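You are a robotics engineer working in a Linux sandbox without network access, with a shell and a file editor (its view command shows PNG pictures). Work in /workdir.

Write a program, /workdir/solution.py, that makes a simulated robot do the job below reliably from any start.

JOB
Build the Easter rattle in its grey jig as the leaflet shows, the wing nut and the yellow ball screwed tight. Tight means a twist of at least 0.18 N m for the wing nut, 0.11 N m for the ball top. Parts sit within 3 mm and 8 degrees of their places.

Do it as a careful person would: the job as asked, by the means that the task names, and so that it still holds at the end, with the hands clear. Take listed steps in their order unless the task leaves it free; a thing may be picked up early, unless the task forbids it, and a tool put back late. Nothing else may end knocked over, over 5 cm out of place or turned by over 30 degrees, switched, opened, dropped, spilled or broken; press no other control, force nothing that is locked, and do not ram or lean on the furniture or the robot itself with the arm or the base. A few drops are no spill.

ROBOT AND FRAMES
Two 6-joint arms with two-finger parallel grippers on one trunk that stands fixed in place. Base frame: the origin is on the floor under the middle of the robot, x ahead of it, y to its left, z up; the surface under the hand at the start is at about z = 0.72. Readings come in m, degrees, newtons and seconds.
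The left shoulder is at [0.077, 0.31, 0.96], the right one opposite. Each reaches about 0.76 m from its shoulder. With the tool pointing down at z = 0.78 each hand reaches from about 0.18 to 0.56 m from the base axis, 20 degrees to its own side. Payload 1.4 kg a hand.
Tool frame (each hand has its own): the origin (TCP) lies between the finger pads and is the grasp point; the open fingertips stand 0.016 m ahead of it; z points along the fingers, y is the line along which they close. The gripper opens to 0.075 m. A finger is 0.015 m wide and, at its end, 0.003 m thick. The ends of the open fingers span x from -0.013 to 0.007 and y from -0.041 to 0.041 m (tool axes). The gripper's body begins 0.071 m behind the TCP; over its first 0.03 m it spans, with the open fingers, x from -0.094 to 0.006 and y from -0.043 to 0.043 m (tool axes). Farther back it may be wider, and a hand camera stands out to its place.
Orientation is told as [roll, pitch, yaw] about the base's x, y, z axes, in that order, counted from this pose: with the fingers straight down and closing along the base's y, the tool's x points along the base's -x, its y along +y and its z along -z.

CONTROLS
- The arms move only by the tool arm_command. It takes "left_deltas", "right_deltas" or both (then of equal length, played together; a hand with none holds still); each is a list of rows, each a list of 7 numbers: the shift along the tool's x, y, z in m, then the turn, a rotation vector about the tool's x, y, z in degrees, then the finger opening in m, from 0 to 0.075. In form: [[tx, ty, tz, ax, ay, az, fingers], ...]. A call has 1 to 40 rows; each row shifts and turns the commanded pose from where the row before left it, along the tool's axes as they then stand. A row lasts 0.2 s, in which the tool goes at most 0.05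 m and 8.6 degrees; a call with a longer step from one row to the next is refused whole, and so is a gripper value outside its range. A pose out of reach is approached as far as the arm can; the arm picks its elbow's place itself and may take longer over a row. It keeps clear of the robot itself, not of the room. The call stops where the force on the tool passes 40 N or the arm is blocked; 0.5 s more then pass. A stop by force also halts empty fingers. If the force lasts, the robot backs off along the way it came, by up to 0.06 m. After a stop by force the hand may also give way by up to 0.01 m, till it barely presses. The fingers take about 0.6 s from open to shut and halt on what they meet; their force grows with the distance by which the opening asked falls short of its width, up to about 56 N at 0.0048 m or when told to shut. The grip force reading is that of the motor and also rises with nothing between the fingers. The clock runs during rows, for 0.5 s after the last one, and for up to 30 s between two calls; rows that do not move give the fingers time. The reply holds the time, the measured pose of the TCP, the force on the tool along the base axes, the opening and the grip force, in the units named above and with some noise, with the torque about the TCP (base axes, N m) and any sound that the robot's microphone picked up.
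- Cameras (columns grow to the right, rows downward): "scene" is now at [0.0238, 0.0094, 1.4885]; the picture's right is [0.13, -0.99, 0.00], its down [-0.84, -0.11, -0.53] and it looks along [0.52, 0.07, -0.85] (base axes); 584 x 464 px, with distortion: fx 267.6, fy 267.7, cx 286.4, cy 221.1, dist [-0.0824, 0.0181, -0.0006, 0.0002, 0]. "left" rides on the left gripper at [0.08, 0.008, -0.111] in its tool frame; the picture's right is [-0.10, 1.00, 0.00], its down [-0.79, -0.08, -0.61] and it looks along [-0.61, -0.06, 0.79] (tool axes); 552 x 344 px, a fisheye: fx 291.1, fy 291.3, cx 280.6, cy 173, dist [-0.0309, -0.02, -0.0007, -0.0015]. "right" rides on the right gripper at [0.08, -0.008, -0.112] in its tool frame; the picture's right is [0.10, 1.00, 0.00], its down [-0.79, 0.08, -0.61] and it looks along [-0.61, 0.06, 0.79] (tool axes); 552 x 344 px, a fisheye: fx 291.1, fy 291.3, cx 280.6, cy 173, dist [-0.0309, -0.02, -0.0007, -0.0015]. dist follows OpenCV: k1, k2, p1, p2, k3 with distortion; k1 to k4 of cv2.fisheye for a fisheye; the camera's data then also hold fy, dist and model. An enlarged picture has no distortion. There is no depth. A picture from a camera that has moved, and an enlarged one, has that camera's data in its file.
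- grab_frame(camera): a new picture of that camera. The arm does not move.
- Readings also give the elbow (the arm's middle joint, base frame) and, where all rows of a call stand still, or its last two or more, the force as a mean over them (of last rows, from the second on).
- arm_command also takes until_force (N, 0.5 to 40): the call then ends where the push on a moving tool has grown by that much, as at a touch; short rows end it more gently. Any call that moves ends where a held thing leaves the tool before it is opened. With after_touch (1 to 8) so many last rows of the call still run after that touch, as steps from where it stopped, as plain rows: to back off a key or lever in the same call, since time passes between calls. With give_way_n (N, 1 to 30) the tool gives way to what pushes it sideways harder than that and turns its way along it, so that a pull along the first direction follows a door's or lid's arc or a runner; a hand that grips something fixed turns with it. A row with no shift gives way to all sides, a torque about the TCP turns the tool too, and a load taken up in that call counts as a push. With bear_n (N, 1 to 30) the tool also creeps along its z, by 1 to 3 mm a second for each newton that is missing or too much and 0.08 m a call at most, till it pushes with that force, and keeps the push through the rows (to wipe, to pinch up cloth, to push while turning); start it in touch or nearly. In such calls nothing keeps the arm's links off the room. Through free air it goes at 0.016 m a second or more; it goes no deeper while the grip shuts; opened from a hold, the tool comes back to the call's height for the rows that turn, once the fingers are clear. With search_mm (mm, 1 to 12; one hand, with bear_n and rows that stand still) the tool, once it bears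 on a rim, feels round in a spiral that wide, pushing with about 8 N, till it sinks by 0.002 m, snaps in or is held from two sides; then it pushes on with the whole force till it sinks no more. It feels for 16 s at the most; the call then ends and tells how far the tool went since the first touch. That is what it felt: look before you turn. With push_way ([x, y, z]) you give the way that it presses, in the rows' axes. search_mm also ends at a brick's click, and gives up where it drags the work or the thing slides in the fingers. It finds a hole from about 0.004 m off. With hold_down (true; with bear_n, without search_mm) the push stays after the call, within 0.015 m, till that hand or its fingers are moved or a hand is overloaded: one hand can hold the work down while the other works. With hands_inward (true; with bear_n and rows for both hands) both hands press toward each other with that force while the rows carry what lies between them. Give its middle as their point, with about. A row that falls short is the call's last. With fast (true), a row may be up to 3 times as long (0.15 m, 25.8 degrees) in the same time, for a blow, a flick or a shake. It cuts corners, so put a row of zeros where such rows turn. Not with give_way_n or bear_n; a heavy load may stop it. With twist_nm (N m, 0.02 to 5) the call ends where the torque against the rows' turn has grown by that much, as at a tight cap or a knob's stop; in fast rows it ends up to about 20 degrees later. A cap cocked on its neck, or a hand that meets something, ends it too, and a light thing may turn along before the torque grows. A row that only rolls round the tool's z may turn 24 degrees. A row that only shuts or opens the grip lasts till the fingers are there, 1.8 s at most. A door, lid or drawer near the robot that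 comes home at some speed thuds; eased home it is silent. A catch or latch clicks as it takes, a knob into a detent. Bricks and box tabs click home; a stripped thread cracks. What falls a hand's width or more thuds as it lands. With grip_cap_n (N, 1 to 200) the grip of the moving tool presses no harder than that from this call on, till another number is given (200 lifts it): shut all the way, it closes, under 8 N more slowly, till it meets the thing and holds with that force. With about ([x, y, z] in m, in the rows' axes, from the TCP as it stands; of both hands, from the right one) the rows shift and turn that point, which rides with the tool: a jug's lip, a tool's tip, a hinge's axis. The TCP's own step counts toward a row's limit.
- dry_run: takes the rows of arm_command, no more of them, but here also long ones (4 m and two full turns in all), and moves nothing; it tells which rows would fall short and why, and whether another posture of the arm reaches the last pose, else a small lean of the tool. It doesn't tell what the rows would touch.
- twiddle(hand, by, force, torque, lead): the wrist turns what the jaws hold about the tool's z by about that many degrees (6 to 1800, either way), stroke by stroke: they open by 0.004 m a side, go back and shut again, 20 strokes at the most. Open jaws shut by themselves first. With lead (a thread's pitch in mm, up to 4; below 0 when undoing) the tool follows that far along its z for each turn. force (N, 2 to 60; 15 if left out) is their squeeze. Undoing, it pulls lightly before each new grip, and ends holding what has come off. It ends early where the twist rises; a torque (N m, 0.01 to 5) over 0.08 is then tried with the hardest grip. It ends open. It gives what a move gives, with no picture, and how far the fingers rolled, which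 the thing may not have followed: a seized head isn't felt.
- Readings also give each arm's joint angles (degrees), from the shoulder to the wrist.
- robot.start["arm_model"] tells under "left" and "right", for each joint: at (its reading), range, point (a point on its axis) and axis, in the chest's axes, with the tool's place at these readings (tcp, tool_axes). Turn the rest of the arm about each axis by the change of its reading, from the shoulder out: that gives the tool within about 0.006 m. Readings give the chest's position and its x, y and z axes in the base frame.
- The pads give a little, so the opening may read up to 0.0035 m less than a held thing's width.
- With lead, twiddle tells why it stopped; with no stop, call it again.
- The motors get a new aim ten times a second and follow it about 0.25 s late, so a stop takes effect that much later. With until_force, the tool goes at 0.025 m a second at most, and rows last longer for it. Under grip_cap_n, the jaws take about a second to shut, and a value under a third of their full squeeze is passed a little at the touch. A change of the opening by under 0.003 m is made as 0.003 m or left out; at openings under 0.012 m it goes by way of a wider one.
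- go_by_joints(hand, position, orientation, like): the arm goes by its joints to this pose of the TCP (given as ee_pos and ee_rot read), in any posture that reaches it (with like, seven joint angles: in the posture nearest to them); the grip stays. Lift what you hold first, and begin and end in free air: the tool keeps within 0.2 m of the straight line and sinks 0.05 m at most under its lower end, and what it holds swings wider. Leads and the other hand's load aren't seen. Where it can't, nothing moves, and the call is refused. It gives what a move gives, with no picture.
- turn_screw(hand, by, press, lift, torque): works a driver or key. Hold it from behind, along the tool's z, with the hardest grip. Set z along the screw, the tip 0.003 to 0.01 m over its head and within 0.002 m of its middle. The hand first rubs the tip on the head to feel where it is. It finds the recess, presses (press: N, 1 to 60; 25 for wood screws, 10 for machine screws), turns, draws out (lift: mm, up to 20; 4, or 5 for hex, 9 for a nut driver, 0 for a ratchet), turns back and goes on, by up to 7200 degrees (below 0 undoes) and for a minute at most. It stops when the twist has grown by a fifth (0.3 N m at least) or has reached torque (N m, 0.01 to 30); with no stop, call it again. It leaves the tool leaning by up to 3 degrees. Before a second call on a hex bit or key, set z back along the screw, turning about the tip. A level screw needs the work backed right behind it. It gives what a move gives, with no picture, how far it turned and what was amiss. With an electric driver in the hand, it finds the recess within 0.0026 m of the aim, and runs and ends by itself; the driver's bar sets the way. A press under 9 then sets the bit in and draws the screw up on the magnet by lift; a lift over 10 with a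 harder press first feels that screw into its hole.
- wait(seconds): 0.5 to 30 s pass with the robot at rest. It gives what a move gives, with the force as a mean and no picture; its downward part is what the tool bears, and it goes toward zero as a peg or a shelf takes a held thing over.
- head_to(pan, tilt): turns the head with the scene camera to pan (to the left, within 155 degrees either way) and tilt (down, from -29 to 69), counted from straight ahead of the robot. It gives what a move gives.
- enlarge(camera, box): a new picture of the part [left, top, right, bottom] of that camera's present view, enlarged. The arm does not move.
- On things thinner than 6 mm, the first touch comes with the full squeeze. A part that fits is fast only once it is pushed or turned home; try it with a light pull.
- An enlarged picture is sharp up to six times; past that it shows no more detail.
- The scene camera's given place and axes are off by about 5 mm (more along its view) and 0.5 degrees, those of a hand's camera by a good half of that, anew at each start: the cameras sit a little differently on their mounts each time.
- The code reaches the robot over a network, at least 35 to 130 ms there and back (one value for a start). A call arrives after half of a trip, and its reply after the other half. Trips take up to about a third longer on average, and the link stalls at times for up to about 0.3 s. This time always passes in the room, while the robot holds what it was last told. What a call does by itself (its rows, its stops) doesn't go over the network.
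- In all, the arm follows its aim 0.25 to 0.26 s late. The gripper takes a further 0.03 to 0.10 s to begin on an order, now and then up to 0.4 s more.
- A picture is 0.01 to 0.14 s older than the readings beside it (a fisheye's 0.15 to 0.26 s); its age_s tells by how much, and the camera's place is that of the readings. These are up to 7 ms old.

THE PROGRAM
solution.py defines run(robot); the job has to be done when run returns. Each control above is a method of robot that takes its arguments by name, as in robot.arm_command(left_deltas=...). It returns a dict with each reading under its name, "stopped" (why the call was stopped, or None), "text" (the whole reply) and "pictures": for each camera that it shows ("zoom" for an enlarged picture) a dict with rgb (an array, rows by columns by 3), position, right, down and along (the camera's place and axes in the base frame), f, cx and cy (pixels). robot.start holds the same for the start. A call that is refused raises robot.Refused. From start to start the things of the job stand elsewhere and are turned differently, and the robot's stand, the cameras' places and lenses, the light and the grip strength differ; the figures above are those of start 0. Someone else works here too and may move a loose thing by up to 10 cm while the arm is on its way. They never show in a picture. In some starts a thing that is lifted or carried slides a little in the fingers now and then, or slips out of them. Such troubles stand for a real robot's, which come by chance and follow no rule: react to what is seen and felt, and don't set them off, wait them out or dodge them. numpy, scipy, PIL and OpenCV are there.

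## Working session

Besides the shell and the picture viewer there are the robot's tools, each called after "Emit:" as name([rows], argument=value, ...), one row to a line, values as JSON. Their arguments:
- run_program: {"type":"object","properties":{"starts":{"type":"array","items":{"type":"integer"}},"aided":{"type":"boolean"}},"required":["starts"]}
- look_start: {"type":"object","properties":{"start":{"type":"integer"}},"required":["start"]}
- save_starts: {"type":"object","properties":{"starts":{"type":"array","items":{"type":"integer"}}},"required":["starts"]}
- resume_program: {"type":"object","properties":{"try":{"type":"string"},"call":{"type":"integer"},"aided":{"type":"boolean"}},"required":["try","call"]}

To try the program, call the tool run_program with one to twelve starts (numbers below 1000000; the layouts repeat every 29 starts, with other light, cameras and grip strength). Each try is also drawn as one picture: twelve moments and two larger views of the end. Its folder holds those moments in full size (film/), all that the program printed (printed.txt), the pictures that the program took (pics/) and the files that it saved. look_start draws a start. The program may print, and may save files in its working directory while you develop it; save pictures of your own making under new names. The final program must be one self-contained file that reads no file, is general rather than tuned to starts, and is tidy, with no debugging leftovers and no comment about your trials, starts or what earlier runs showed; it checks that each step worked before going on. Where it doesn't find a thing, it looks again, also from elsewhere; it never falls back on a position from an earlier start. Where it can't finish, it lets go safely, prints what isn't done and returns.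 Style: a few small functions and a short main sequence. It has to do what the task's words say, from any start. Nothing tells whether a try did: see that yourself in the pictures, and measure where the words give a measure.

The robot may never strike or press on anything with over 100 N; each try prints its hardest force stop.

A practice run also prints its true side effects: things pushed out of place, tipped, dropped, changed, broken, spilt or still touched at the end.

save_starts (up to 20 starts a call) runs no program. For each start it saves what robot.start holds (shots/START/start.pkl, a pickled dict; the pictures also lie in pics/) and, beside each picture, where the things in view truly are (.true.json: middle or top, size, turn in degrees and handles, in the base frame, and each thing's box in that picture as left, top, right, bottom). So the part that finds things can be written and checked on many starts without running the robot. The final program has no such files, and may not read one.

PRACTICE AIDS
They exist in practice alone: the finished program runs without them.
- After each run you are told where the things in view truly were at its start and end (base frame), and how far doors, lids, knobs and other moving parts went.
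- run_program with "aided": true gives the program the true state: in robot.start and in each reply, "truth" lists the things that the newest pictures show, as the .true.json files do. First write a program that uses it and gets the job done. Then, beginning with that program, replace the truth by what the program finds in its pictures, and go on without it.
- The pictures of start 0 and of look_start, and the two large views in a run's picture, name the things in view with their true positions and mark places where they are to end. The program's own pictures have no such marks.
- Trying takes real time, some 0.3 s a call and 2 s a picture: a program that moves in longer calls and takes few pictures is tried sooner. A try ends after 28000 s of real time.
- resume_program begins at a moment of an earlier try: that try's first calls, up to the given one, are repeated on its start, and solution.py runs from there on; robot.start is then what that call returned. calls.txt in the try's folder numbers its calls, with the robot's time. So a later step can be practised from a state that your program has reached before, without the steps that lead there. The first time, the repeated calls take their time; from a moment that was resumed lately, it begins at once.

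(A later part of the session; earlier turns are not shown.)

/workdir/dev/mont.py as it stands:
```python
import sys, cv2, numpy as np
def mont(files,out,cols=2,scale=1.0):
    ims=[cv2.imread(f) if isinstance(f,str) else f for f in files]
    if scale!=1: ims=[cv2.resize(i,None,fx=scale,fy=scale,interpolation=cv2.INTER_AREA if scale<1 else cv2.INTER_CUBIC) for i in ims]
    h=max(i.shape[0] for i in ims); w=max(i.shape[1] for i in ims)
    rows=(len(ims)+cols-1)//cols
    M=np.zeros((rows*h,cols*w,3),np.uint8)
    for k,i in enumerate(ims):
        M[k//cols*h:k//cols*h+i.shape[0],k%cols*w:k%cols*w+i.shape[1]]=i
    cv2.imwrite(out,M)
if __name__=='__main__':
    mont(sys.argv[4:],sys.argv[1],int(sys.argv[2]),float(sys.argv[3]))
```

```bash
cd /workdir/dev; export PYTHONPATH=.:$PYTHONPATH OMP_NUM_THREADS=1 OPENBLAS_NUM_THREADS=1; sed -n 717,770p ../runs/034_start63/log.txt | cut -c1-200; ls ../runs/034_start63/ov | awk '$1>"0552" && $1<"0600"' | tr '\n' ' '; cd ../runs/034_start63/ov; python /workdir/dev/mont.py /tmp/a.png 3 0.9 0565.jpg 0574.jpg 0575.jpg 0593.jpg 0594.jpg 0568.jpg
```

```text
[552 564s] == plan painted True
[552 564s] == pick left painted 1004
[553 568s]    l 3 at [511.5 146.6 905.1] lead [ 0.6 -1.1  2.6 -0.3 -0.3 -0.1] F [-1.4  1.1 -0.4] M [ 1.  3. -1.] w63.6 g0   
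[554 574s]    l 24 at [479.8 551.9 850.5] lead [ 1.4  0.9  2.6  0.1 -0.2  0.1] F [-7.1 -3.3 -0.7] M [-1. -1. -3.] w63.6 g0   
[555 575s]    l 3 at [485.4 553.9 814.4] lead [-1.1  0.8 -4.  -0.4  0.3  0.2] F [-0.4  0.   0.7] M [1. 3. 0.] w63.6 g0   
[556 575s]   round fingers 0.83 0.1/0.0; painted 0.85 5.4/0.9; rest 0.88 0.5/0.3
[557 576s]    l 2 at [481.8 552.5 781.5] lead [ 1.8  1.8  3.8  0.3 -0.2  0. ] F [ 2.3  1.1 -0.7] M [-4.  2.  0.] w51.6 g0   
[558 576s]   look f538 fingers 0.90 0.1/0.0; painted 0.79 3.7/0.5
[559 578s]    l 1 at [484.2 554.5 769.5] lead [-0.4 -0.8 -4.2 -0.1  0.4 -0.2] F [-0.9 -0.3  1.5] M [-2.  1.  0.] w51.6 g0   
[560 578s]   look f513 fingers 0.87 0.0/0.0; painted 0.88 1.9/0.3
[561 581s]    l 1 at [485.  553.9 755.7] lead [-0.9 -0.8 -4.3 -0.1  0.4 -0.1] F [-12.4  -6.5   1.5] M [ -4. -10.  -2.] w51.6 g0   
[562 582s]    l 1 at [484.5 553.1 750.6] lead [-1.  -0.7 -4.  -0.   0.4 -0.1] F [0.1 0.3 0.9] M [-7.  1.  0.] w51.6 g0   
[563 582s]    l 0 at [484.4 553.1 750. ] lead [-0.9 -0.7 -3.4  0.   0.2 -0.1] F [-1.9 -1.9  1.3] M [ 3. -5. -1.] w38.9 g56   
[564 585s]    l 2 at [481.7 552.1 777.8] lead [ 2.7  1.1  7.1  0.5 -0.8 -0.1] F [ 1.3  0.7 -0.6] M [ 2. -2.  4.] w38.9 g56   
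[565 585s]   look f456 painted 0.93 0.5/1.1
[565 585s] CHECKPOINT 565 picked
[565 585s] == thread_on left 
[566 587s]    l 5 at [477.6 549.5 856.2] lead [ 1.2  0.4  2.7  0.4  0.  -0.1] F [-2.1 -0.7 -0.7] M [ 1. -2.  2.] w38.9 g56   
[567 592s]    l 19 at [511.4 160.8 904. ] lead [ 3.1  0.1  3.3  0.2 -0.4  0.1] F [ 1.   0.8 -1.8] M [-2. -3. -2.] w38.9 g56   
[568 592s]    l 1 at [511.4 160.8 904. ] lead [ 3.1  0.1  3.3  0.2 -0.4  0.1] F [ 0.3 -1.1 -1.7] M [-3.  0. -3.] w38.9 g56   
[569 592s]   round painted 0.92 0.1/0.2; fingers 0.85 0.1/0.1; rest 0.84 5.5/0.6
[570 594s]    l 2 at [513.  161.4 883.2] lead [ 1.6 -0.7 -1.5 -0.1  0.1 -0.1] F [-1.9  0.9 -0.4] M [ 0. -1. -3.] w38.9 g56   
[571 594s]   look f471 painted 0.90 0.0/0.1
[572 594s]   lookH f1288 jig 0.67 0.0/0.1; plain 0.81 0.1/0.1; block 0.76 0.2/0.0; cog 0.55 0.1/0.0; handle 0.48 0.2/0.1; painted 0.78 2.2/1.1
[573 596s]    l 1 at [513.6 161.3 872. ] lead [ 0.9 -0.3  3.4 -0.2 -0.7 -0.1] F [ 0.6  0.6 -0.5] M [1. 6. 1.] w38.9 g56   
[574 596s]   look f471 painted 0.89 0.0/0.2
[575 596s]   lookH f1310 jig 0.66 0.0/0.1; plain 0.87 0.1/0.0; block 0.75 0.3/0.1; cog 0.46 0.1/0.1; painted 0.74 0.9/0.7
[575 596s] thread painted 23.1 2.3 27.0 0 [-1.8 -0.1 23.1  0.   1.3 -0.2] [0. 0. 0. 0. 0. 0.] true [0.516, 0.142, 0.859] -89.0 1
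[576 598s]    l 1 at [513.4 161.  871.4] lead [ 2.1  0.   4.1 -0.  -0.7  0.2] F [-2.4  0.2 -1.3] M [-3.  4. -2.] w38.9 g56   
[577 598s]   look f470 painted 0.90 0.0/0.2
[578 598s]   lookH f1310 jig 0.67 0.0/0.1; plain 0.86 0.1/0.0; block 0.79 0.2/0.1; cog 0.49 0.0/0.2; painted 0.79 0.3/0.2
[578 598s] thread painted 22.8 2.3 27.0 1 [-1.6 -0.  22.8  0.   0.2 -0.4] [ 1.1  0.1  0.   0.  -0.6  0. ] true [0.516, 0.143, 0.858] -89.0 2
[579 599s]    l 1 at [516.5 161.6 874.1] lead [-0.  -0.4  1.3  0.1 -0.4  0.1] F [10.4 -3.2  0.8] M [-2.  7.  5.] w38.9 g56   
[580 600s]    l 0 at [516.  160.7 873.2] lead [ 0.5  0.5  2.2  0.1 -0.4  0.1] F [ 0.9 -1.  -0.1] M [-1.  2. -1.] w38.9 g56   
[581 600s]   look f464 painted 0.89 0.0/0.2
[582 600s]   lookH f1310 jig 0.67 0.0/0.1; plain 0.77 0.1/0.0; block 0.77 0.0/0.0; cog 0.43 0.1/0.0; handle! 0.31 0.4/0.3; painted 0.78 0.4/0.4
[582 600s] thread painted 24.6 1.4 27.0 2 [ 1.2 -0.5 24.6 -0.1  0.1 -0.1] [ 2.   0.1  0.   0.  -0.6  0.1] true [0.519, 0.142, 0.86] -89.0 2
[583 602s]    l 1 at [515.3 161.  872.6] lead [ 0.4  0.3  2.7  0.1 -0.7  0.1] F [ 2.1 -0.2  0.1] M [-3.  2. -1.] w38.9 g56   
[584 602s]   look f470 painted 0.89 0.0/0.2
[585 602s]   lookH f1310 jig 0.68 0.0/0.1; plain 0.80 0.0/0.0; block 0.74 0.1/0.1; cog 0.43 0.1/0.0; painted 0.78 0.3/0.3
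[585 602s] thread painted 24.0 0.7 27.0 3 [ 0.5 -0.4 24.  -0.2  0.3  0. ] [ 1.3  0.4  0.   0.  -0.6  0.1] true [0.519, 0.142, 0.859] -89.0 2
[586 603s]    l 1 at [515.2 160.5 869.5] lead [ 0.1  1.1 -1.1  0.4 -0.4  0. ] F [2.4 0.  0.7] M [-6.  0. -6.] w38.9 g56   
[587 603s]   look f470 painted 0.85 0.3/1.0
[588 603s]   lookH f1310 jig 0.68 0.0/0.1; plain 0.84 0.0/0.0; block 0.73 0.3/0.2; cog 0.46 0.1/0.0; painted 0.80 0.4/0.1
[588 603s] thread painted 21.3 1.5 20.0 0 [ 1.1 -0.5 21.3 -1.1 -0.6  0.1] [ 1.   0.6  0.   0.  -0.6  0.1] true [0.519, 0.142, 0.857] -89.0 3
[589 605s]    l 1 at [514.8 160.  869.3] lead [-0.6  1.6 -3.2  1.2  0.1  0. ] F [-2.5  1.6  0.2] M [-13.   0.  -1.] w38.9 g56   
[590 605s]   look f471 painted 0.86 0.3/0.7
[591 605s]   lookH f1310 jig 0.67 0.0/0.1; plain 0.83 0.0/0.0; block 0.73 0.1/0.0; cog 0.51 0.0/0.2; painted 0.78 0.8/0.3
[591 605s] thread painted 20.9 1.6 17.3 0 [ 1.1 -0.7 20.9 -1.3 -0.9  0.2] [ 0.   0.8  0.   0.5 -0.4  0.1] true [0.519, 0.142, 0.856] -89.0 3
[592 606s]    l 1 at [515.2 160.  871.1] lead [-1.6  1.6 -6.8  1.2  0.4 -0.1] F [-1.7  2.1  0.9] M [-14.   0.  -4.] w38.9 g56   
[593 606s]   look f472 painted 0.89 0.2/0.2
[594 606s]   lookH f1310 jig 0.67 0.0/0.1; plain 0.80 0.0/0.0; block 0.70 0.0/0.1; cog 0.48 0.0/0.2; painted 0.78 0.6/0.1
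[594 606s] thread painted 22.5 2.0 15.3 0 [ 1.4 -0.6 22.5 -0.2 -0.5  0.2] [-0.6  0.9  0.   1.1 -0.   0.1] true [0.519, 0.142, 0.858] -89.0 2
[595 614s]    l 30 at [514.6 159.8 868.9] lead [-1.7  1.9 -5.4  0.7  0.9  0. ] F [-2.9  0.9  0.7] M [-11.  -6.   0.] w38.9 g56   
0552.jpg 0556.jpg 0558.jpg 0560.jpg 0565.jpg 0569.jpg 0571.jpg 0572.jpg 0574.jpg 0575.jpg 0577.jpg 0578.jpg 0581.jpg 0582.jpg 0584.jpg 0585.jpg 0587.jpg 0588.jpg 0590.jpg 0591.jpg 0593.jpg 0594.jpg 0596.jpg 0597.jpg 0599.jpg [ WARN:0@0.033] global loadsave.cpp:275 findDecoder imread_('0568.jpg'): can't open/read file: check file path/integrity
Traceback (most recent call last):
  File "/workdir/dev/mont.py", line 12, in <module>
    mont(sys.argv[4:],sys.argv[1],int(sys.argv[2]),float(sys.argv[3]))
    ~~~~^^^^^^^^^^^^^^^^^^^^^^^^^^^^^^^^^^^^^^^^^^^^^^^^^^^^^^^^^^^^^^
  File "/workdir/dev/mont.py", line 4, in mont
    if scale!=1: ims=[cv2.resize(i,None,fx=scale,fy=scale,interpolation=cv2.INTER_AREA if scale<1 else cv2.INTER_CUBIC) for i in ims]
                      ~~~~~~~~~~^^^^^^^^^^^^^^^^^^^^^^^^^^^^^^^^^^^^^^^^^^^^^^^^^^^^^^^^^^^^^^^^^^^^^^^^^^^^^^^^^^^^^^^
cv2.error: OpenCV(4.12.0) /io/opencv/modules/imgproc/src/resize.cpp:4208: error: (-215:Assertion failed) !ssize.empty() in function 'resize'
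```

```bash
cd /workdir/runs/034_start63/ov; python /workdir/dev/mont.py /tmp/a.png 3 1.0 0552.jpg 0569.jpg 0584.jpg 0585.jpg 0620.jpg 0774.jpg; cat /workdir/src/b_vision.py | sed -n 1,260p
```

```text
# ---------------------------------------------------------------- measuring in pictures

RANDOM = np.random.default_rng(0)
LEAST_MATCH = dict(handle=0.33, plain=0.45, painted=0.52)  # of a thing's edges, for it to count as seen; else 0.4


class Body:
    """A rigid thing or a camera with its believed pose: in the room, or riding on an arm's tool."""

    def __init__(self, shape, local, arm=None, name=''):
        self.shape, self.local, self.arm, self.name = shape, local, arm, name
        self.middle = pose(shape.middle) if shape else np.eye(4)

    @property
    def T(self):
        return self.arm.tool @ self.local if self.arm else self.local

    @property
    def centre(self):
        return self.T @ self.middle

    def correct(self, d):
        self.local = self.local @ self.middle @ untwist(d) @ inv(self.middle)

    def moved(self, d):
        twin = Body(self.shape, self.T, name=self.name)
        twin.middle = self.middle
        twin.correct(d)
        return twin

    def motion(self):
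        return adjoint(self.centre)


class Belief:
    """A Kalman filter over the errors of all poses and of the arms' readings."""

    def __init__(self):
        self.P, self.rows = np.zeros((0, 0)), {}

    def enrol(self, member, cov):
        self.rows[member] = slice(len(self.P), len(self.P) + len(cov))
        self.P = block_diag(self.P, cov)

    def loosen(self, member, cov):
        self.P[self.rows[member], self.rows[member]] += cov

    def motion(self, body):
        """How the errors move a body in the room."""
        A = np.zeros((6, len(self.P)))
        for member in (body, getattr(body, 'arm', None)):
            if member in self.rows:
                A[:, self.rows[member]] = member.motion()
        return A

    def place(self, body, T, cov, arm, like):
        """Put a body at T, in the room or on an arm. It shares the error of the body `like`, plus cov."""
        if body not in self.rows:
            self.enrol(body, cov)
        A, k = self.motion(like) - self.motion(arm), self.rows[body]
        body.arm, body.local = arm, inv(arm.tool) @ T if arm else T
        A = adjoint(inv(body.centre)) @ A
        shared = A @ self.P
        self.P[k], self.P[:, k] = shared, shared.T
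        self.P[k, k] = shared @ A.T + cov

    def measure(self, view, body, others, drifts=(0,), fixed=()):
        """Learn from a body's edges in a picture. Tells whether the body was seen; None if it is hidden.

        The body may have moved by the first covariance in drifts, or by a later one if that fits clearly better.
        The edges of bodies fixed to it help to find it.
        """
        A = adjoint(inv(body.centre)) @ (self.motion(body) - self.motion(view.camera))
        S = A @ self.P @ A.T + (doubt(0.8, 0.5) if fixed else doubt(0.12, 0.12))
        whole = body.moved(np.zeros(6))
        if fixed:
            whole.shape = Shape(*[b.shape.placed(inv(body.T) @ b.T) for b in (body, *fixed)])
        others = [b for b in others if b not in (body, *fixed)]
        if len(outline(view, whole, others)[0]) < 20:
            return None
        fits = [locate(view, whole, S + drifts[0], others)]
        fits += [locate(view, whole, S + drift, others) for drift in drifts[1:] if fits[0][0] < 0.75]
        best = np.argmax([fit[0] - 0.1 * k for k, fit in enumerate(fits)])
        score, d, information = fits[best]
        seen = score > LEAST_MATCH.get(body.name, 0.4) + 0.08 * best
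        NOTE(body, fits, best, seen)
        if body in self.rows:
            self.loosen(body, drifts[best if seen else 0])
        if not seen:
            return False
        W = inv(S + drifts[best])
        gain = self.P @ A.T
        step = gain @ W @ d
        self.P = self.P - gain @ (W - W @ inv(W + information) @ W) @ gain.T
        self.P = (self.P + self.P.T) / 2
        for member, k in self.rows.items():
            member.correct(step[k])
        return True


def gradients(rgb, blur):
    image = rgb.astype(np.float32)
    grey = image.mean(2, keepdims=True)
    gain = np.float32(140 / np.percentile(grey[::4, ::4], 75).clip(70, 200))
    image = cv2.GaussianBlur(2 * image - grey, (0, 0), blur) * gain
    return [cv2.Sobel(image, cv2.CV_32F, *order, ksize=3, scale=1 / 8) for order in ((1, 0), (0, 1))]


def shrunk(image, k):
    return cv2.resize(image, None, fx=1 / k, fy=1 / k, interpolation=cv2.INTER_AREA)


class View:
    """Enlarged pictures of one camera, stitched into one."""

    def __init__(self, pictures, camera):
        self.camera, self.f, self.maps = camera, np.mean([p['f'] for p in pictures]), {}
        corners = np.array([(np.array([(0, 0), p['rgb'].shape[1::-1]]) - (p['cx'], p['cy'])) * self.f / p['f']
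                            for p in pictures])
        self.c = -corners.min((0, 1))
        self.size = np.round(corners.max((0, 1)) + self.c).astype(int)
        self.rgb = np.zeros((*self.size[::-1], 3), np.uint8)
        for p, (corner, _) in zip(pictures, corners):
            cv2.warpAffine(p['rgb'], np.c_[np.eye(2) * self.f / p['f'], corner + self.c], tuple(self.size), self.rgb,
                           cv2.INTER_CUBIC, cv2.BORDER_TRANSPARENT)
        self.grad = gradients(self.rgb, 1.0)

    def pixels(self, X):
        P = apply(inv(self.camera.T), X)
        return self.f * P[..., :2] / np.maximum(P[..., 2:], 1e-3) + self.c

    def on_level(self, pixel, z):
        T = self.camera.T
        ray = T[:3, :3] @ np.r_[(pixel - self.c) / self.f, 1]
        return T[:3, 3] + ray * (z - T[2, 3]) / ray[2]

    def edge_maps(self, k):
        """How clearly an edge of each of eight directions shows in the picture shrunk k times."""
        if k not in self.maps:
            gx, gy = gradients(shrunk(self.rgb, k), 0.6)
            s = np.array([norm(gx * np.cos(a) + gy * np.sin(a), axis=2) for a in np.arange(8) * np.pi / 8])
            s = np.maximum(s - 1.5 * np.roll(s, 4, 0), 0)
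            self.maps[k] = np.float32(s / (s + 8))
        return self.maps[k]


def hidden(eye, X, bodies):
    """Which of the points X the bodies hide from the eye."""
    out = np.zeros(len(X), bool)
    for body in bodies:
        shape, back = body.shape, inv(body.T)
        origin = apply(back, eye)
        rays = apply(back, X) - origin
        far = norm(rays, axis=1)
        near = np.flatnonzero(~out & (norm(np.cross(rays, shape.middle - origin), axis=1) < far * shape.size / 2))
        if len(near):
            tris = shape.tris[:, :3] - origin
            depth = (tris[:, 0] * shape.tris[:, 3]).sum(1)
            front = depth < 0
            tris, rays = tris[front], np.float32(rays[near] * (1 - 0.0006 / far[near, None]))
            walls = unit(np.sign(np.linalg.det(tris))[:, None, None] * np.cross(tris, np.roll(tris, -1, 1)))
            hit = rays @ np.float32(shape.tris[front, 3].T) < np.float32(depth[front])
            for k in range(3):
                hit &= rays @ np.float32(walls[:, k].T) > 0
            out[near] = hit @ np.float32(shape.signs[front]) > 0.5
    return out


def outline(view, body, others, gap=5.0):
    """Points on a body's visible edges: their places, and their pixels and normals in the picture."""
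    eye, (start, end, first, second, corner) = view.camera.T[:3, 3], body.shape.edges.swapaxes(0, 1)
    sight = apply(inv(body.T), eye) - start
    one, two = dot(sight, first)[:, None], dot(sight, second)[:, None]
    rim = (one > 0) != (two > 0)
    rounded = dot(corner, first)[:, None] * unit(np.where(rim, abs(two) * first + abs(one) * second, corner)) - corner
    ends = apply(body.T, np.stack([start + rounded, end + rounded], 1)[rim[:, 0] | body.shape.sharp & (one[:, 0] > 0)])
    depth = apply(inv(view.camera.T), ends)[..., 2].clip(0.03)
    length = norm(np.cross(ends[:, 1] - ends[:, 0], unit(ends.mean(1) - eye)), axis=1) * view.f / depth.mean(1)
    total = np.r_[0, np.cumsum(length)]
    at = np.arange(gap / 2, total[-1], gap)
    k = np.searchsorted(total, at) - 1
    along, share = ends[k, 1] - ends[k, 0], (at - total[k]) / length[k]
    X = ends[k, 0] + along * (share / (share + (1 - share) * depth[k, 1] / depth[k, 0]))[:, None]
    uv = view.pixels(X)
    keep = np.flatnonzero(((uv > 5) & (uv < view.size - 6)).all(1))
    keep = keep[~hidden(eye, X[keep], [body, *others])]
    return X[keep], uv[keep], unit(view.pixels(X[keep] + along[keep] / 100) - uv[keep]) @ [[0, 1], [-1, 0]]


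def edge_offsets(view, uv, normal, reach):
    """Offsets along the normals at which the picture shows edges, and how clear these are."""
    steps = np.arange(-reach, reach + 1, dtype=np.float32)
    gx = gy = 0
    for aside in (-1.5, 0, 1.5):
        at = np.float32((uv + aside * normal[:, ::-1] * [1, -1])[:, None] + steps[:, None] * normal[:, None])
        gx, gy = (s + cv2.remap(g, at, None, cv2.INTER_LINEAR) / 3 for s, g in zip((gx, gy), view.grad))
    nx, ny = normal[:, 0, None, None], normal[:, 1, None, None]
    across, along = norm(gx * nx + gy * ny, axis=2), norm(gx * ny - gy * nx, axis=2)
    a, b, c = across[:, :-2], across[:, 1:-1], across[:, 2:]
    clear = np.maximum(b - 2 * along[:, 1:-1] - 1, 0) * ((b > a) & (b >= c))
    return steps[1:-1] + (0.5 * (a - c) / np.minimum(a - 2 * b + c, -1e-6)).clip(-0.5, 0.5), clear / (clear + 5)


def leverage(view, body, X, normal):
    """Pixels that each edge point goes along its normal for a shift and turn of the body."""
    P = apply(inv(view.camera.T), X)
    g = np.c_[normal, -(normal * P[:, :2]).sum(1) / P[:, 2]] * view.f / P[:, 2:]
    g = g @ view.camera.T[:3, :3].T @ body.T[:3, :3]
    return np.c_[g, np.cross(apply(inv(body.centre), X), g)]


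def slide(view, body, others, reach, k):
    """Slide a body's outline over the picture shrunk k times: the best score and its shift in pixels."""
    X, uv, normal = outline(view, body, others, 3.0 * k)
    r = int(reach / k) + 1
    score = np.zeros((2 * r + 1, 2 * r + 1), np.float32)
    directions = np.round(np.arctan2(normal[:, 1], normal[:, 0]) * 8 / np.pi).astype(int) % 8
    for b, (u, v) in zip(directions, np.round((uv + 0.5) / k - 0.5).astype(int)):
        patch = view.edge_maps(k)[b, max(v - r, 0):v + r + 1, max(u - r, 0):u + r + 1]
        top, left = max(r - v, 0), max(r - u, 0)
        score[top:top + patch.shape[0], left:left + patch.shape[1]] += patch
    v, u = np.unravel_index(score.argmax(), score.shape)
    return score.max() / (len(X) + 5), k * np.array([u - r, v - r])


def align(view, body, S, others, d, blurs):
    """Refine the body's displacement d: how well its edges of all directions match, d, and the information gained."""
    W = inv(S)
    for blur in blurs:
        moved = body.moved(d)
        X, uv, normal = outline(view, moved, others)
        if len(X) < 12:
            return 0.0, d, 0 * W
        J, step = leverage(view, moved, X, normal), np.zeros(6)
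        at, clear = edge_offsets(view, uv, normal, int(2.5 * blur) + 2)
        for _ in range(5):
            near = np.exp(-0.5 * ((at - (J @ step)[:, None]) / blur) ** 2)
            p = clear * near / ((clear * near).sum(1, keepdims=True) + 0.15) / (2 * blur ** 2)
            information = J.T @ (J * p.sum(1)[:, None])
            step = np.linalg.solve(information + W, J.T @ (p * at).sum(1) - W @ d)
        d = d + step
    match = (np.minimum(2 * clear, 1) * near).max(1)
    found, expected = (np.linalg.det(normal.T * m @ normal + 3 * np.mean(m) * np.eye(2)) for m in (match, 1))
    return np.sqrt(found / expected) - 0.003 * d @ W @ d, d, information


def locate(view, body, S, others):
    """Find a body that is off its believed pose by the covariance S, from several first guesses."""
    X, uv, normal = outline(view, body, others)
    if len(X) < 12:
        return 0.0, np.zeros(6), np.zeros((6, 6))
    J = leverage(view, body, X, normal)
    spread = np.sqrt(np.percentile((J @ S * J).sum(1), 90))
    guesses = [(np.zeros(6), (3, 2, 1.5, 1.2))]
    if spread > 2:
        k, slid = int(np.clip(np.sqrt(spread), 2, 6)), []
        pull = np.linalg.solve(J.T @ J + inv(S), J.T @ normal)
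        for d in [np.zeros(6), *RANDOM.multivariate_normal(np.zeros(6), S, int(min(2 * spread, 30)))]:
```

View /tmp/a.png

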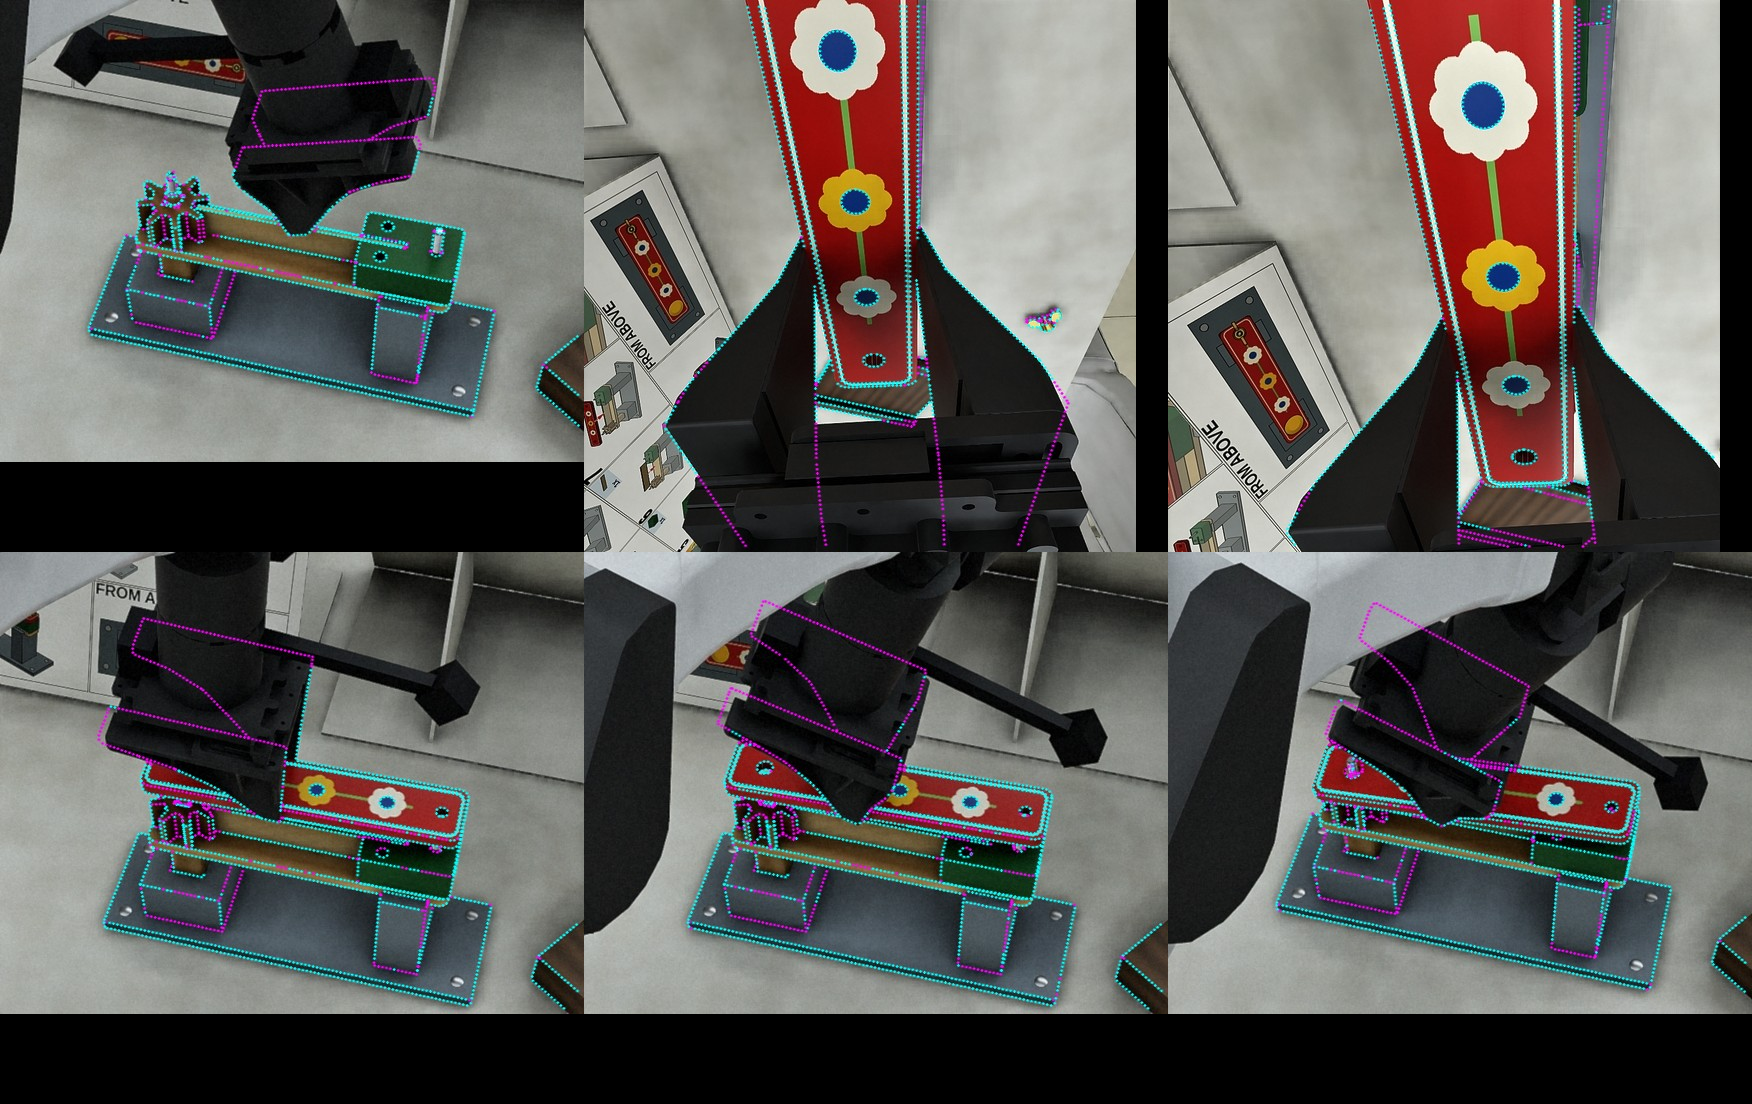

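```bash
cd /workdir/dev; export PYTHONPATH=.:$PYTHONPATH OMP_NUM_THREADS=1 OPENBLAS_NUM_THREADS=1; cat ../src/d_arm.py; cat thr.py; python thr.py 034 | cut -c1-250
```

```text
# ---------------------------------------------------------------- the arms

def tool_reading(reply, name):
    return pose(reply[name + '_ee_pos'], Rotation.from_euler('xyz', reply[name + '_ee_rot'], True).as_matrix() @ DOWN)


def camera_pose(picture):
    return pose(picture['position'], rot(rotvec(np.c_[picture['right'], picture['down'], picture['along']])))


def enlarged(robot, name, camera, points):
    """An enlarged picture of the part of a camera's view that holds these points."""
    lens, P = camera.lens, apply(inv(camera.T), points)
    off_axis = np.arctan2(norm(P[:, :2], axis=1), P[:, 2])[:, None]
    r = off_axis if lens['model'] == 'fisheye' else np.tan(off_axis.clip(0, 1))
    uv = lens['f'] * unit(P[:, :2]) * r * (1 + lens['dist'][0] * r ** 2 + lens['dist'][1] * r ** 4) + (lens['cx'], lens['cy'])
    size = np.array(lens['rgb'].shape[1::-1])
    lo = uv.min(0).clip(0, size - 60)
    hi = uv.max(0).clip(lo + 60, size)
    return robot.enlarge(camera=name, box=[int(v) for v in (*lo, *hi)])['pictures']['zoom']


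def rows_along(aim, poses, opening, stride=0.04):
    """Rows, rounded as the robot rounds them, that lead from the aim through the poses; and the aim at their end."""
    rows = []
    for T in poses:
        d = twist(inv(aim) @ T)
        count = max(int(np.ceil(max(norm(d[:3]) / stride, np.degrees(norm(d[3:])) / 8.2))), 1)
        for left in range(count, 0, -1):
            d = twist(inv(aim) @ T) / left
            shift, turn = d[:3].round(4), np.degrees(d[3:]).round(2)
            rows.append([*shift.tolist(), *turn.tolist(), opening])
            aim = aim @ pose(shift, rot(np.radians(turn)))
    return rows, aim


class Arm:
    """An arm: `aim` is the commanded pose, `read` the reading, and `tool` the believed true pose.

    Its errors are six joint offsets, six joints' give under gravity, and a shift and turn of its base.
    """

    def __init__(self, robot, name, belief):
        self.robot, self.name, self.side, self.belief = robot, name, SIDES[name], belief
        self.errors, self.opening = np.zeros(16), 0.075
        self.held = self.grasp = self.source = None
        self.reply = robot.start
        self.mount = inv(tool_reading(robot.start, name)) @ camera_pose(robot.start['pictures'][name])
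        self.camera = Body(None, self.mount, self)
        self.camera.lens = robot.start['pictures'][name]
        belief.enrol(self.camera, doubt(3.5, 0.3))
        belief.enrol(self, self.first_doubt())
        self.aim = self.read = tool_reading(robot.start, name)
        self.correct(0)

    def first_doubt(self):
        """The joints may be off by degrees, yet over the table the fingertips are off by millimetres only."""
        information = np.diag(np.r_[np.radians([1, 1, 1.3, 2, 2, 2, 0.01, 0.2, 0.3, 0.8, 0.8, 0.8]), [0.003] * 3, 0.005] ** -2)
        for x, y in ((0.35, 0), (0.35, 0.4), (0.52, 0.2)):
            self.read = pose([x, y * self.side, 0.8], ry(-25) @ DOWN)
            self.correct(0)
            shift = (adjoint(pose(-self.read[:3, 3])) @ self.motion())[:3]
            information += shift.T @ shift / 0.01 ** 2
        return inv(information)

    @property
    def width(self):
        return self.reply[self.name + '_width']

    @property
    def torque(self):
        return self.reply[self.name + '_wrist_torque'][2]

    @property
    def jaws(self):
        return Body(fingers(round(self.width * 1000, 1)), np.eye(4), self, 'fingers')

    @property
    def blinds(self):
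        """What of the arm may stand between a camera and the work."""
        ends = apply(self.base, self.points[2:4])
        along = unit(ends[1] - ends[0])
        forearm = pose(ends[0], np.c_[self.axes[3], np.cross(along, self.axes[3]), along])
        return [Body(HAND, self.tool), Body(FOREARM_SHAPE, forearm)]

    @property
    def base(self):
        return pose(self.errors[12:15], rot([0, 0, self.errors[15]]))

    def loads(self, q):
        """The torque of the arm's weight on each joint."""
        T, points, axes = chain(self.side, q)
        places = [points[1], points[1:3].mean(0), points[2:4].mean(0), points[3], points[5], apply(T, [-0.03, 0, -0.1])]
        weights = np.outer([0, 1.4, 1.0, 0.4, 0.4, 0.8], [0, 0, -9.81])
        return np.array([np.cross(places[j:] - points[j], weights[j:]).sum(0) @ axes[j] for j in range(6)])

    def correct(self, d):
        self.errors = self.errors + d
        q = joints(self.side, self.read)
        self.load = self.loads(q)
        T, self.points, self.axes = chain(self.side, q + self.errors[:6] + self.errors[6:12] * self.load)
        self.tool = self.base @ T @ inv(chain(self.side, q)[0]) @ self.read

    def motion(self):
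        turns = np.c_[np.cross(self.points, self.axes), self.axes].T
        return np.c_[turns, turns * self.load, np.eye(6)[:, [0, 1, 2, 5]]]

    def reading_at(self, T):
        """What the arm will read when its tool truly is at T."""
        q = joints(self.side, inv(self.base) @ T)
        return chain(self.side, q - self.errors[:6] - self.errors[6:12] * self.loads(q))[0]

    def distrust(self, amount):
        self.belief.loosen(self, amount * np.diag(np.r_[np.radians([0.1] * 3 + [0.2] * 3), np.zeros(10)] ** 2))

    def note(self, read):
        """Take a new reading; the farther the arm went, the less its errors are known."""
        d = twist(inv(self.read) @ read)
        self.distrust(min(norm(d[:3]) / 0.15 + norm(d[3:]), 1.5) + 0.03)
        self.read = read
        self.correct(0)

    def send(self, aims, stride=0.04):
        """Lead the aim through poses. Where the robot stops or falls short, it aims at where it has got to."""
        rows, aim = rows_along(self.aim, aims, self.opening, stride)
        rows.append([0] * 6 + [self.opening])
        for k in range(0, len(rows), 40):
            self.reply = self.robot.arm_command(**{self.name + '_deltas': rows[k:k + 40]})
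            self.note(tool_reading(self.reply, self.name))
            if self.reply['stopped'] or 'out of reach' in self.reply['text']:
                aim = self.read
                break
        self.aim = aim
        if self.reply['stopped']:
            raise Trouble(f"the {self.name} arm was stopped: {self.reply['stopped']}")

    def follow(self, poses, stride=0.04):
        self.send([self.reading_at(T) for T in poses], stride)

    def go(self, T, stride=0.02):
        """Go in a straight line."""
        d = twist(inv(self.tool) @ T)
        count = int(norm(d[:3]) / 0.02) + 1
        self.follow([self.tool @ untwist(d * k / count) for k in range(1, count + 1)], stride)

    def settle(self, T, within=0.001):
        """Work off what the joints' friction has left of the way to T, unless something bears the hand."""
        lead = np.zeros(3)
        for _ in range(4):
            error = (T - self.tool)[:3, 3]
            if self.reply[self.name + '_ft_force'][2] > 4:
                error[2] = 0
            if norm(error) < within:
                break
            lead = (lead + 0.7 * error).clip(-0.007, 0.007)
            self.follow([pose(lead) @ T])

    def relax(self):
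        """Stop pushing sideways."""
        self.follow([up(-0.001) @ self.tool])

    def mean_torque(self):
        readings = []
        for _ in range(4):
            self.send([])
            readings.append(self.torque)
        return np.mean(readings)

    def set_jaws(self, opening):
        self.opening = float(np.clip(opening, 0, 0.075))
        self.send([])

    def riders(self):
        """Points on the hand and on what it holds, in the tool's frame."""
        points = thin(hand_points(75)[0], 0.015)
        return np.r_[points, apply(self.held.local, thin(self.held.shape.cloud(0.002), 0.008))] if self.held else points

    def above(self, T, points):
        """T, raised toward the safe height as far as the arm reaches."""
        need = max(SAFE_HEIGHT - apply(T, points)[:, 2].min(), 0)
        raised = pose(np.outer(np.linspace(0, need, 12), [0, 0, 1])) @ T
        return raised[max(np.cumprod(slack(self.side, raised) > -3).sum() - 1, 0)]

    def travel(self, T, ground):
        """Rise, swing over everything on the table, and come down to T."""
        points = self.riders()
        start, end = self.above(self.tool, points), self.above(T, points)
        a, b = joints(self.side, start), joints(self.side, end)
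        share = np.linspace(0, 1, int(np.degrees(abs(b - a).max()) / 6) + 3)
        for tuck in np.radians([0, 15, 30, 45]):
            path = []
            for q in a + np.outer(share, b - a) + np.outer(np.sin(np.pi * share), [0, -0.6, 1, -0.4, 0, 0]) * tuck:
                while apply(chain(self.side, q)[0], points)[:, 2].min() < SAFE_HEIGHT - 0.001:
                    q[1] -= 0.02
                path.append(chain(self.side, q)[0])
            if ground.room(np.array(path), points, 2).min() > 0.01:
                break
        self.go(start)
        self.follow([*path[:1] * 2, *path, *path[-1:], end])
        lag = twist(inv(self.read) @ self.aim)
        if norm(lag[:3]) > 0.008 or norm(lag[3:]) > 0.03:
            self.aim = self.read
        self.go(T)

    def park(self, pan, ground):
        """Leave the work area and the head camera's view."""
        R = rz(55 * self.side + pan / 2)
        T = pose([0.06, 0.3 * self.side, 0.97] + 0.25 * R[:, 0], R @ DOWN)
        if norm((self.tool - T)[:3, 3]) > 0.04:
            self.travel(T, ground)

    def view(self, points):
        """The hand camera's view of some points. A high force reading tells that a joint may still be sliding."""
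        if norm(self.reply[self.name + '_ft_force']) > 5:
            self.send([])
        picture = enlarged(self.robot, self.name, self.camera, points)
        self.note(camera_pose(picture) @ inv(self.mount))
        return View([picture], self.camera)
import re,glob,sys
for f in sorted(glob.glob(f'../runs/{sys.argv[1]}_start*/log.txt'),key=lambda f:int(re.search(r'start(\d+)',f)[1])):
    s=re.search(r'start(\d+)',f)[1]; out=[]
    for l in open(f):
        p=l.split()
        if '== thread_on' in l: out.append([])
        elif len(p)>3 and p[2]=='thread':
            if not out[-1]: out[-1].append(f'S{s} {p[3]:7s}')
            out[-1].append(f'{float(p[4]):.0f}')
        elif out and out[-1] and out[-1][-1]!='.' and len(p)>4 and p[2] in 'lr' and p[4]=='at':
            if int(p[3])>=28: out[-1].append('W')
            if p[3]=='0': out[-1].append('.')
    for o in out:
        if o and (len(sys.argv)<3 or 'W' in o): print(' '.join(o))
S32 handle  40 40 41 41 40 36 35 34 34 W 26 24 22 20 17 14 12 10 7 5 2 -0 .
S32 plain   57 58 58 58 54 50 51 . 45 . 36 32 28 . 22 16 13 9 . 4 1 -0 .
S32 cog     47 48 41 33 29 26 23 21 19 19 16 15 12 10 7 5 3 2 0 .
S32 block   51 51 52 49 47 40 . 36 32 25 20 18 14 12 8 7 6 4 1 .
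S32 reed    30 24 23 19 17 16 12 . 4 4 2 2 .
S32 painted 21 21 12 4 1 .
S32 nut     16 . 10 6 .
S32 ball    13 13 15 12 11 11 . 11 W 11 W 3 .
S37 handle  43 44 44 42 41 39 35 34 31 30 27 24 23 21 20 16 14 12 10 8 5 2 2 -0 .
S37 plain   56 54 57 55 47 . 39 38 33 30 26 25 22 19 . 14 9 6 4 1 -0 .
S37 cog     49 49 46 40 38 33 33 28 . 26 24 21 18 . 17 16 13 . 11 10 . 6 2 1 -0 .
S37 block   55 . 52 52 48 46 46 46 W . 40 36 34 31 28 27 . 26 22 20 17 14 13 10 . 7 4 1 .
S37 reed    36 . 32 32 30 26 25 23 19 14 12 8 . 4 3 1 0 .
S37 painted 25 . 24 19 . 12 . 6 3 1 .
S37 nut     22 19 13 13 17 11 . 6 .
S37 ball    21 18 17 18 15 . 12 10 8 5 .
S43 handle  43 . 42 44 43 42 42 39 38 36 35 29 27 25 23 20 18 16 13 . 11 8 5 2 1 .
S43 plain   57 57 57 58 . 53 47 42 . 35 31 26 24 21 16 13 . 9 6 1 .
S43 cog     50 51 50 44 46 44 . 43 40 37 36 35 32 28 27 24 . 24 23 19 17 15 12 10 8 . 6 4 2 1 .
S43 block   49 49 49 52 42 33 24 20 15 13 . 10 8 4 . 1 .
S43 reed    28 31 32 32 28 . 25 24 . 20 16 13 10 5 2 1 1 .
S43 painted 26 26 26 26 22 22 22 18 15 12 8 6 2 2 . 2 .
S43 nut     18 21 20 14 . 13 13 13 W 7 .
S43 ball    19 18 20 20 20 15 15 9 5 .
S58 handle  40 . 40 38 39 36 . 35 35 35 W 27 . 26 25 23 20 19 . 16 14 12 10 8 7 4 2 1 .
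S58 plain   57 56 . 45 . 36 30 26 22 19 14 10 . 7 3 0 .
S58 cog     52 52 50 . 47 45 41 40 . 37 35 33 31 . 29 25 24 22 20 . 16 14 13 11 9 7 3 1 1 1 .
S58 block   50 52 48 41 34 29 . 25 22 17 14 10 . 6 4 2 1 .
S58 reed    32 33 34 31 28 23 19 18 15 . 14 12 10 . 8 6 . 2 0 .
S58 painted 27 25 25 26 21 17 13 . 7 4 2 2 1 .
S58 nut     15 20 17 12 8 . 6 .
S58 ball    15 13 13 13 . 3 .
S59 handle  44 44 44 41 40 38 35 33 30 28 26 23 20 18 16 14 12 9 8 5 3 1 .
S59 plain   58 52 . 48 51 . 51 44 39 . 34 31 28 24 22 . 17 14 11 6 2 0 .
S59 cog     50 . 50 51 . 48 46 42 41 39 . 36 . 34 31 30 27 26 24 21 18 16 14 12 9 7 4 2 0 .
S59 block   48 48 . 49 42 38 . 30 23 19 15 12 9 6 3 1 -1 .
S59 reed    35 35 35 34 31 30 30 28 26 23 . 21 20 17 16 15 12 9 6 5 2 0 .
S59 painted 25 26 26 27 23 22 . 22 22 20 18 16 14 12 . 9 7 4 2 2 2 .
S59 nut     21 16 12 8 7 .
S59 ball    20 16 . 15 12 11 11 W 11 W 4 .
S60 handle  46 46 45 44 43 41 40 37 35 32 31 29 . 26 25 22 21 18 15 12 10 8 6 4 1 1 1 .
S60 plain   60 59 60 . 54 . 54 51 . 42 39 35 32 30 28 . 23 19 15 12 8 6 2 0 .
S60 cog     50 43 . 48 44 . 37 35 . 29 27 23 21 19 17 14 12 10 8 6 . 3 1 . 1 1 .
S60 block   52 . 53 51 45 38 34 26 20 17 14 11 9 . 5 3 2 1 .
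S60 reed    30 32 31 27 27 25 21 17 13 12 . 5 3 1 0 .
S60 painted 21 21 21 22 14 4 0 .
S60 nut     16 . 21 19 13 12 . 12 6 .
S60 ball    16 . 19 16 14 13 13 10 10 7 3 .
S62 handle  43 43 43 40 37 35 35 35 W 30 28 26 25 23 21 20 20 W 16 16 . 15 W 11 11 10 W 4 0 .
S62 plain   62 60 57 60 51 . 52 . 52 44 37 30 27 21 17 13 . 7 4 1 .
S62 cog     55 53 51 50 . 47 . 45 42 40 39 37 35 34 30 28 26 24 21 19 18 14 12 12 9 7 5 3 1 0 .
S62 block   47 . 47 . 38 32 25 21 15 14 . 11 8 6 4 0 .
S62 reed    30 . 27 36 31 26 . 28 25 30 . 25 24 24 19 16 . 14 12 10 7 3 0 .
S62 painted 23 23 23 17 . 14 . 11 . 9 7 4 1 .
S62 nut     20 . 17 18 18 15 14 16 14 12 12 12 W 13 W . 13 W 13 W 12 W 13 22 22 18 17 12 12 12 W 13 W 13 W 13 W 6 .
S62 ball    23 22 . 22 22 18 . 18 18 13 13 12 . 12 W 12 W 12 W 4 .
S63 handle  43 44 42 39 36 35 32 30 28 25 23 . 20 18 15 13 10 8 6 3 0 .
S63 plain   60 . 59 56 52 49 44 41 35 32 29 . 25 22 18 16 13 . 9 6 3 0 .
S63 cog     52 49 46 43 40 37 35 33 30 27 25 23 22 20 17 14 12 10 7 3 1 .
S63 block   53 53 51 48 45 42 39 38 34 32 30 29 27 24 23 20 17 15 14 12 9 6 3 1 -1 .
S63 reed    33 32 33 32 27 27 30 28 26 24 22 20 19 14 . 12 11 7 6 4 2 -0 .
S63 painted 23 23 . 25 24 21 21 22 W 21 W 20 W 19 W . 19 W 19 . 26 26 23 24 24 W 23 W 24 W 24 W 23 W . 24 24 . 24 24 24 24 22 21 20 W 19 W . 19 W 19 W 15 W 15 . 15 15 . 14 13 13 . 13 W . 13 W 13 W . 13 W 12 W 12 . 12 12 . 12 W . 12 W . 11 W 11 W . 11
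S65 handle  46 46 44 44 41 37 35 35 32 30 27 25 23 22 19 16 14 11 . 8 7 4 2 -0 .
S65 plain   62 55 59 . 52 47 50 . 49 42 33 29 24 19 16 12 7 4 -0 .
S65 cog     53 52 48 46 45 42 41 37 . 33 29 27 26 22 . 18 16 15 . 10 9 4 2 . 1 .
S65 block   49 52 52 52 . 45 38 . 27 16 11 8 5 0 .
S65 reed    33 30 31 32 31 31 . 30 30 . 25 24 23 22 19 17 12 . 7 4 2 1 .
S65 painted 28 28 . 27 27 24 24 21 21 18 15 11 8 . 4 2 . 1 .
S65 nut     19 19 18 15 13 15 . 15 13 . 13 13 W 13 W 13 W 7 .
S65 ball    17 20 18 18 15 16 11 4 .
S68 handle  40 40 . 44 43 . 39 36 35 32 30 26 . 24 22 22 22 W 12 . 10 9 6 4 2 . 0 .
S68 plain   53 56 48 46 41 37 34 33 32 32 W 20 14 . 10 8 6 3 1 .
S68 cog     47 49 45 42 . 39 36 35 31 30 25 . 24 21 17 16 15 . 10 10 7 6 3 -0 .
S68 block   55 55 54 50 47 44 40 38 35 33 31 29 27 26 23 20 18 14 12 9 5 4 2 0 .
S68 reed    35 32 30 . 24 . 19 16 10 . 6 4 2 1 .
S68 painted 23 27 26 24 22 18 16 12 11 6 3 2 . 2 2 .
S68 nut     21 21 20 . 18 . 14 12 . 12 12 W 13 W 6 .
S68 ball    16 16 12 10 6 3 .
S69 handle  44 . 44 42 40 37 . 35 35 33 29 27 25 23 20 18 16 14 13 11 10 8 5 3 1 0 .
S69 plain   54 56 . 49 . 43 40 33 27 24 15 10 6 3 -0 .
S69 cog     53 52 48 46 45 43 40 39 36 34 31 28 26 . 22 18 . 14 10 9 . 7 5 5 4 2 .
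S69 block   54 50 50 50 47 . 43 . 41 36 35 30 28 24 21 18 15 12 12 10 7 3 2 -0 .
S69 reed    34 31 31 . 33 . 31 . 31 31 31 26 . 29 29 23 18 . 14 10 4 0 .
S69 painted 21 21 21 23 18 12 6 6 2 -2 .
S69 nut     19 20 19 16 16 13 13 13 W 7 .
S69 ball    20 18 17 13 . 10 8 5 .
S71 handle  45 45 . 42 . 38 37 34 29 27 24 23 21 19 18 14 13 11 7 7 6 W 1 .
S71 plain   58 58 58 53 54 54 55 52 46 40 37 34 . 30 27 26 24 20 20 18 15 13 10 9 9 9 W 6 W . 2 2 1 .
S71 cog     50 . 46 46 50 46 41 40 35 30 28 27 24 22 20 16 15 14 11 9 6 . 3 0 .
S71 block   53 52 49 46 42 40 37 34 32 30 28 26 24 22 19 18 16 14 12 . 8 6 4 2 -0 .
S71 reed    35 34 34 33 30 32 28 25 26 29 27 . 24 22 19 17 15 12 10 9 . 6 3 2 0 .
S71 painted 28 27 26 26 22 21 20 19 15 12 11 9 5 2 1 1 .
S71 nut     20 16 15 13 . 7 6 .
S71 ball    22 20 19 19 18 17 13 13 11 . 11 W 11 W 3 .
```

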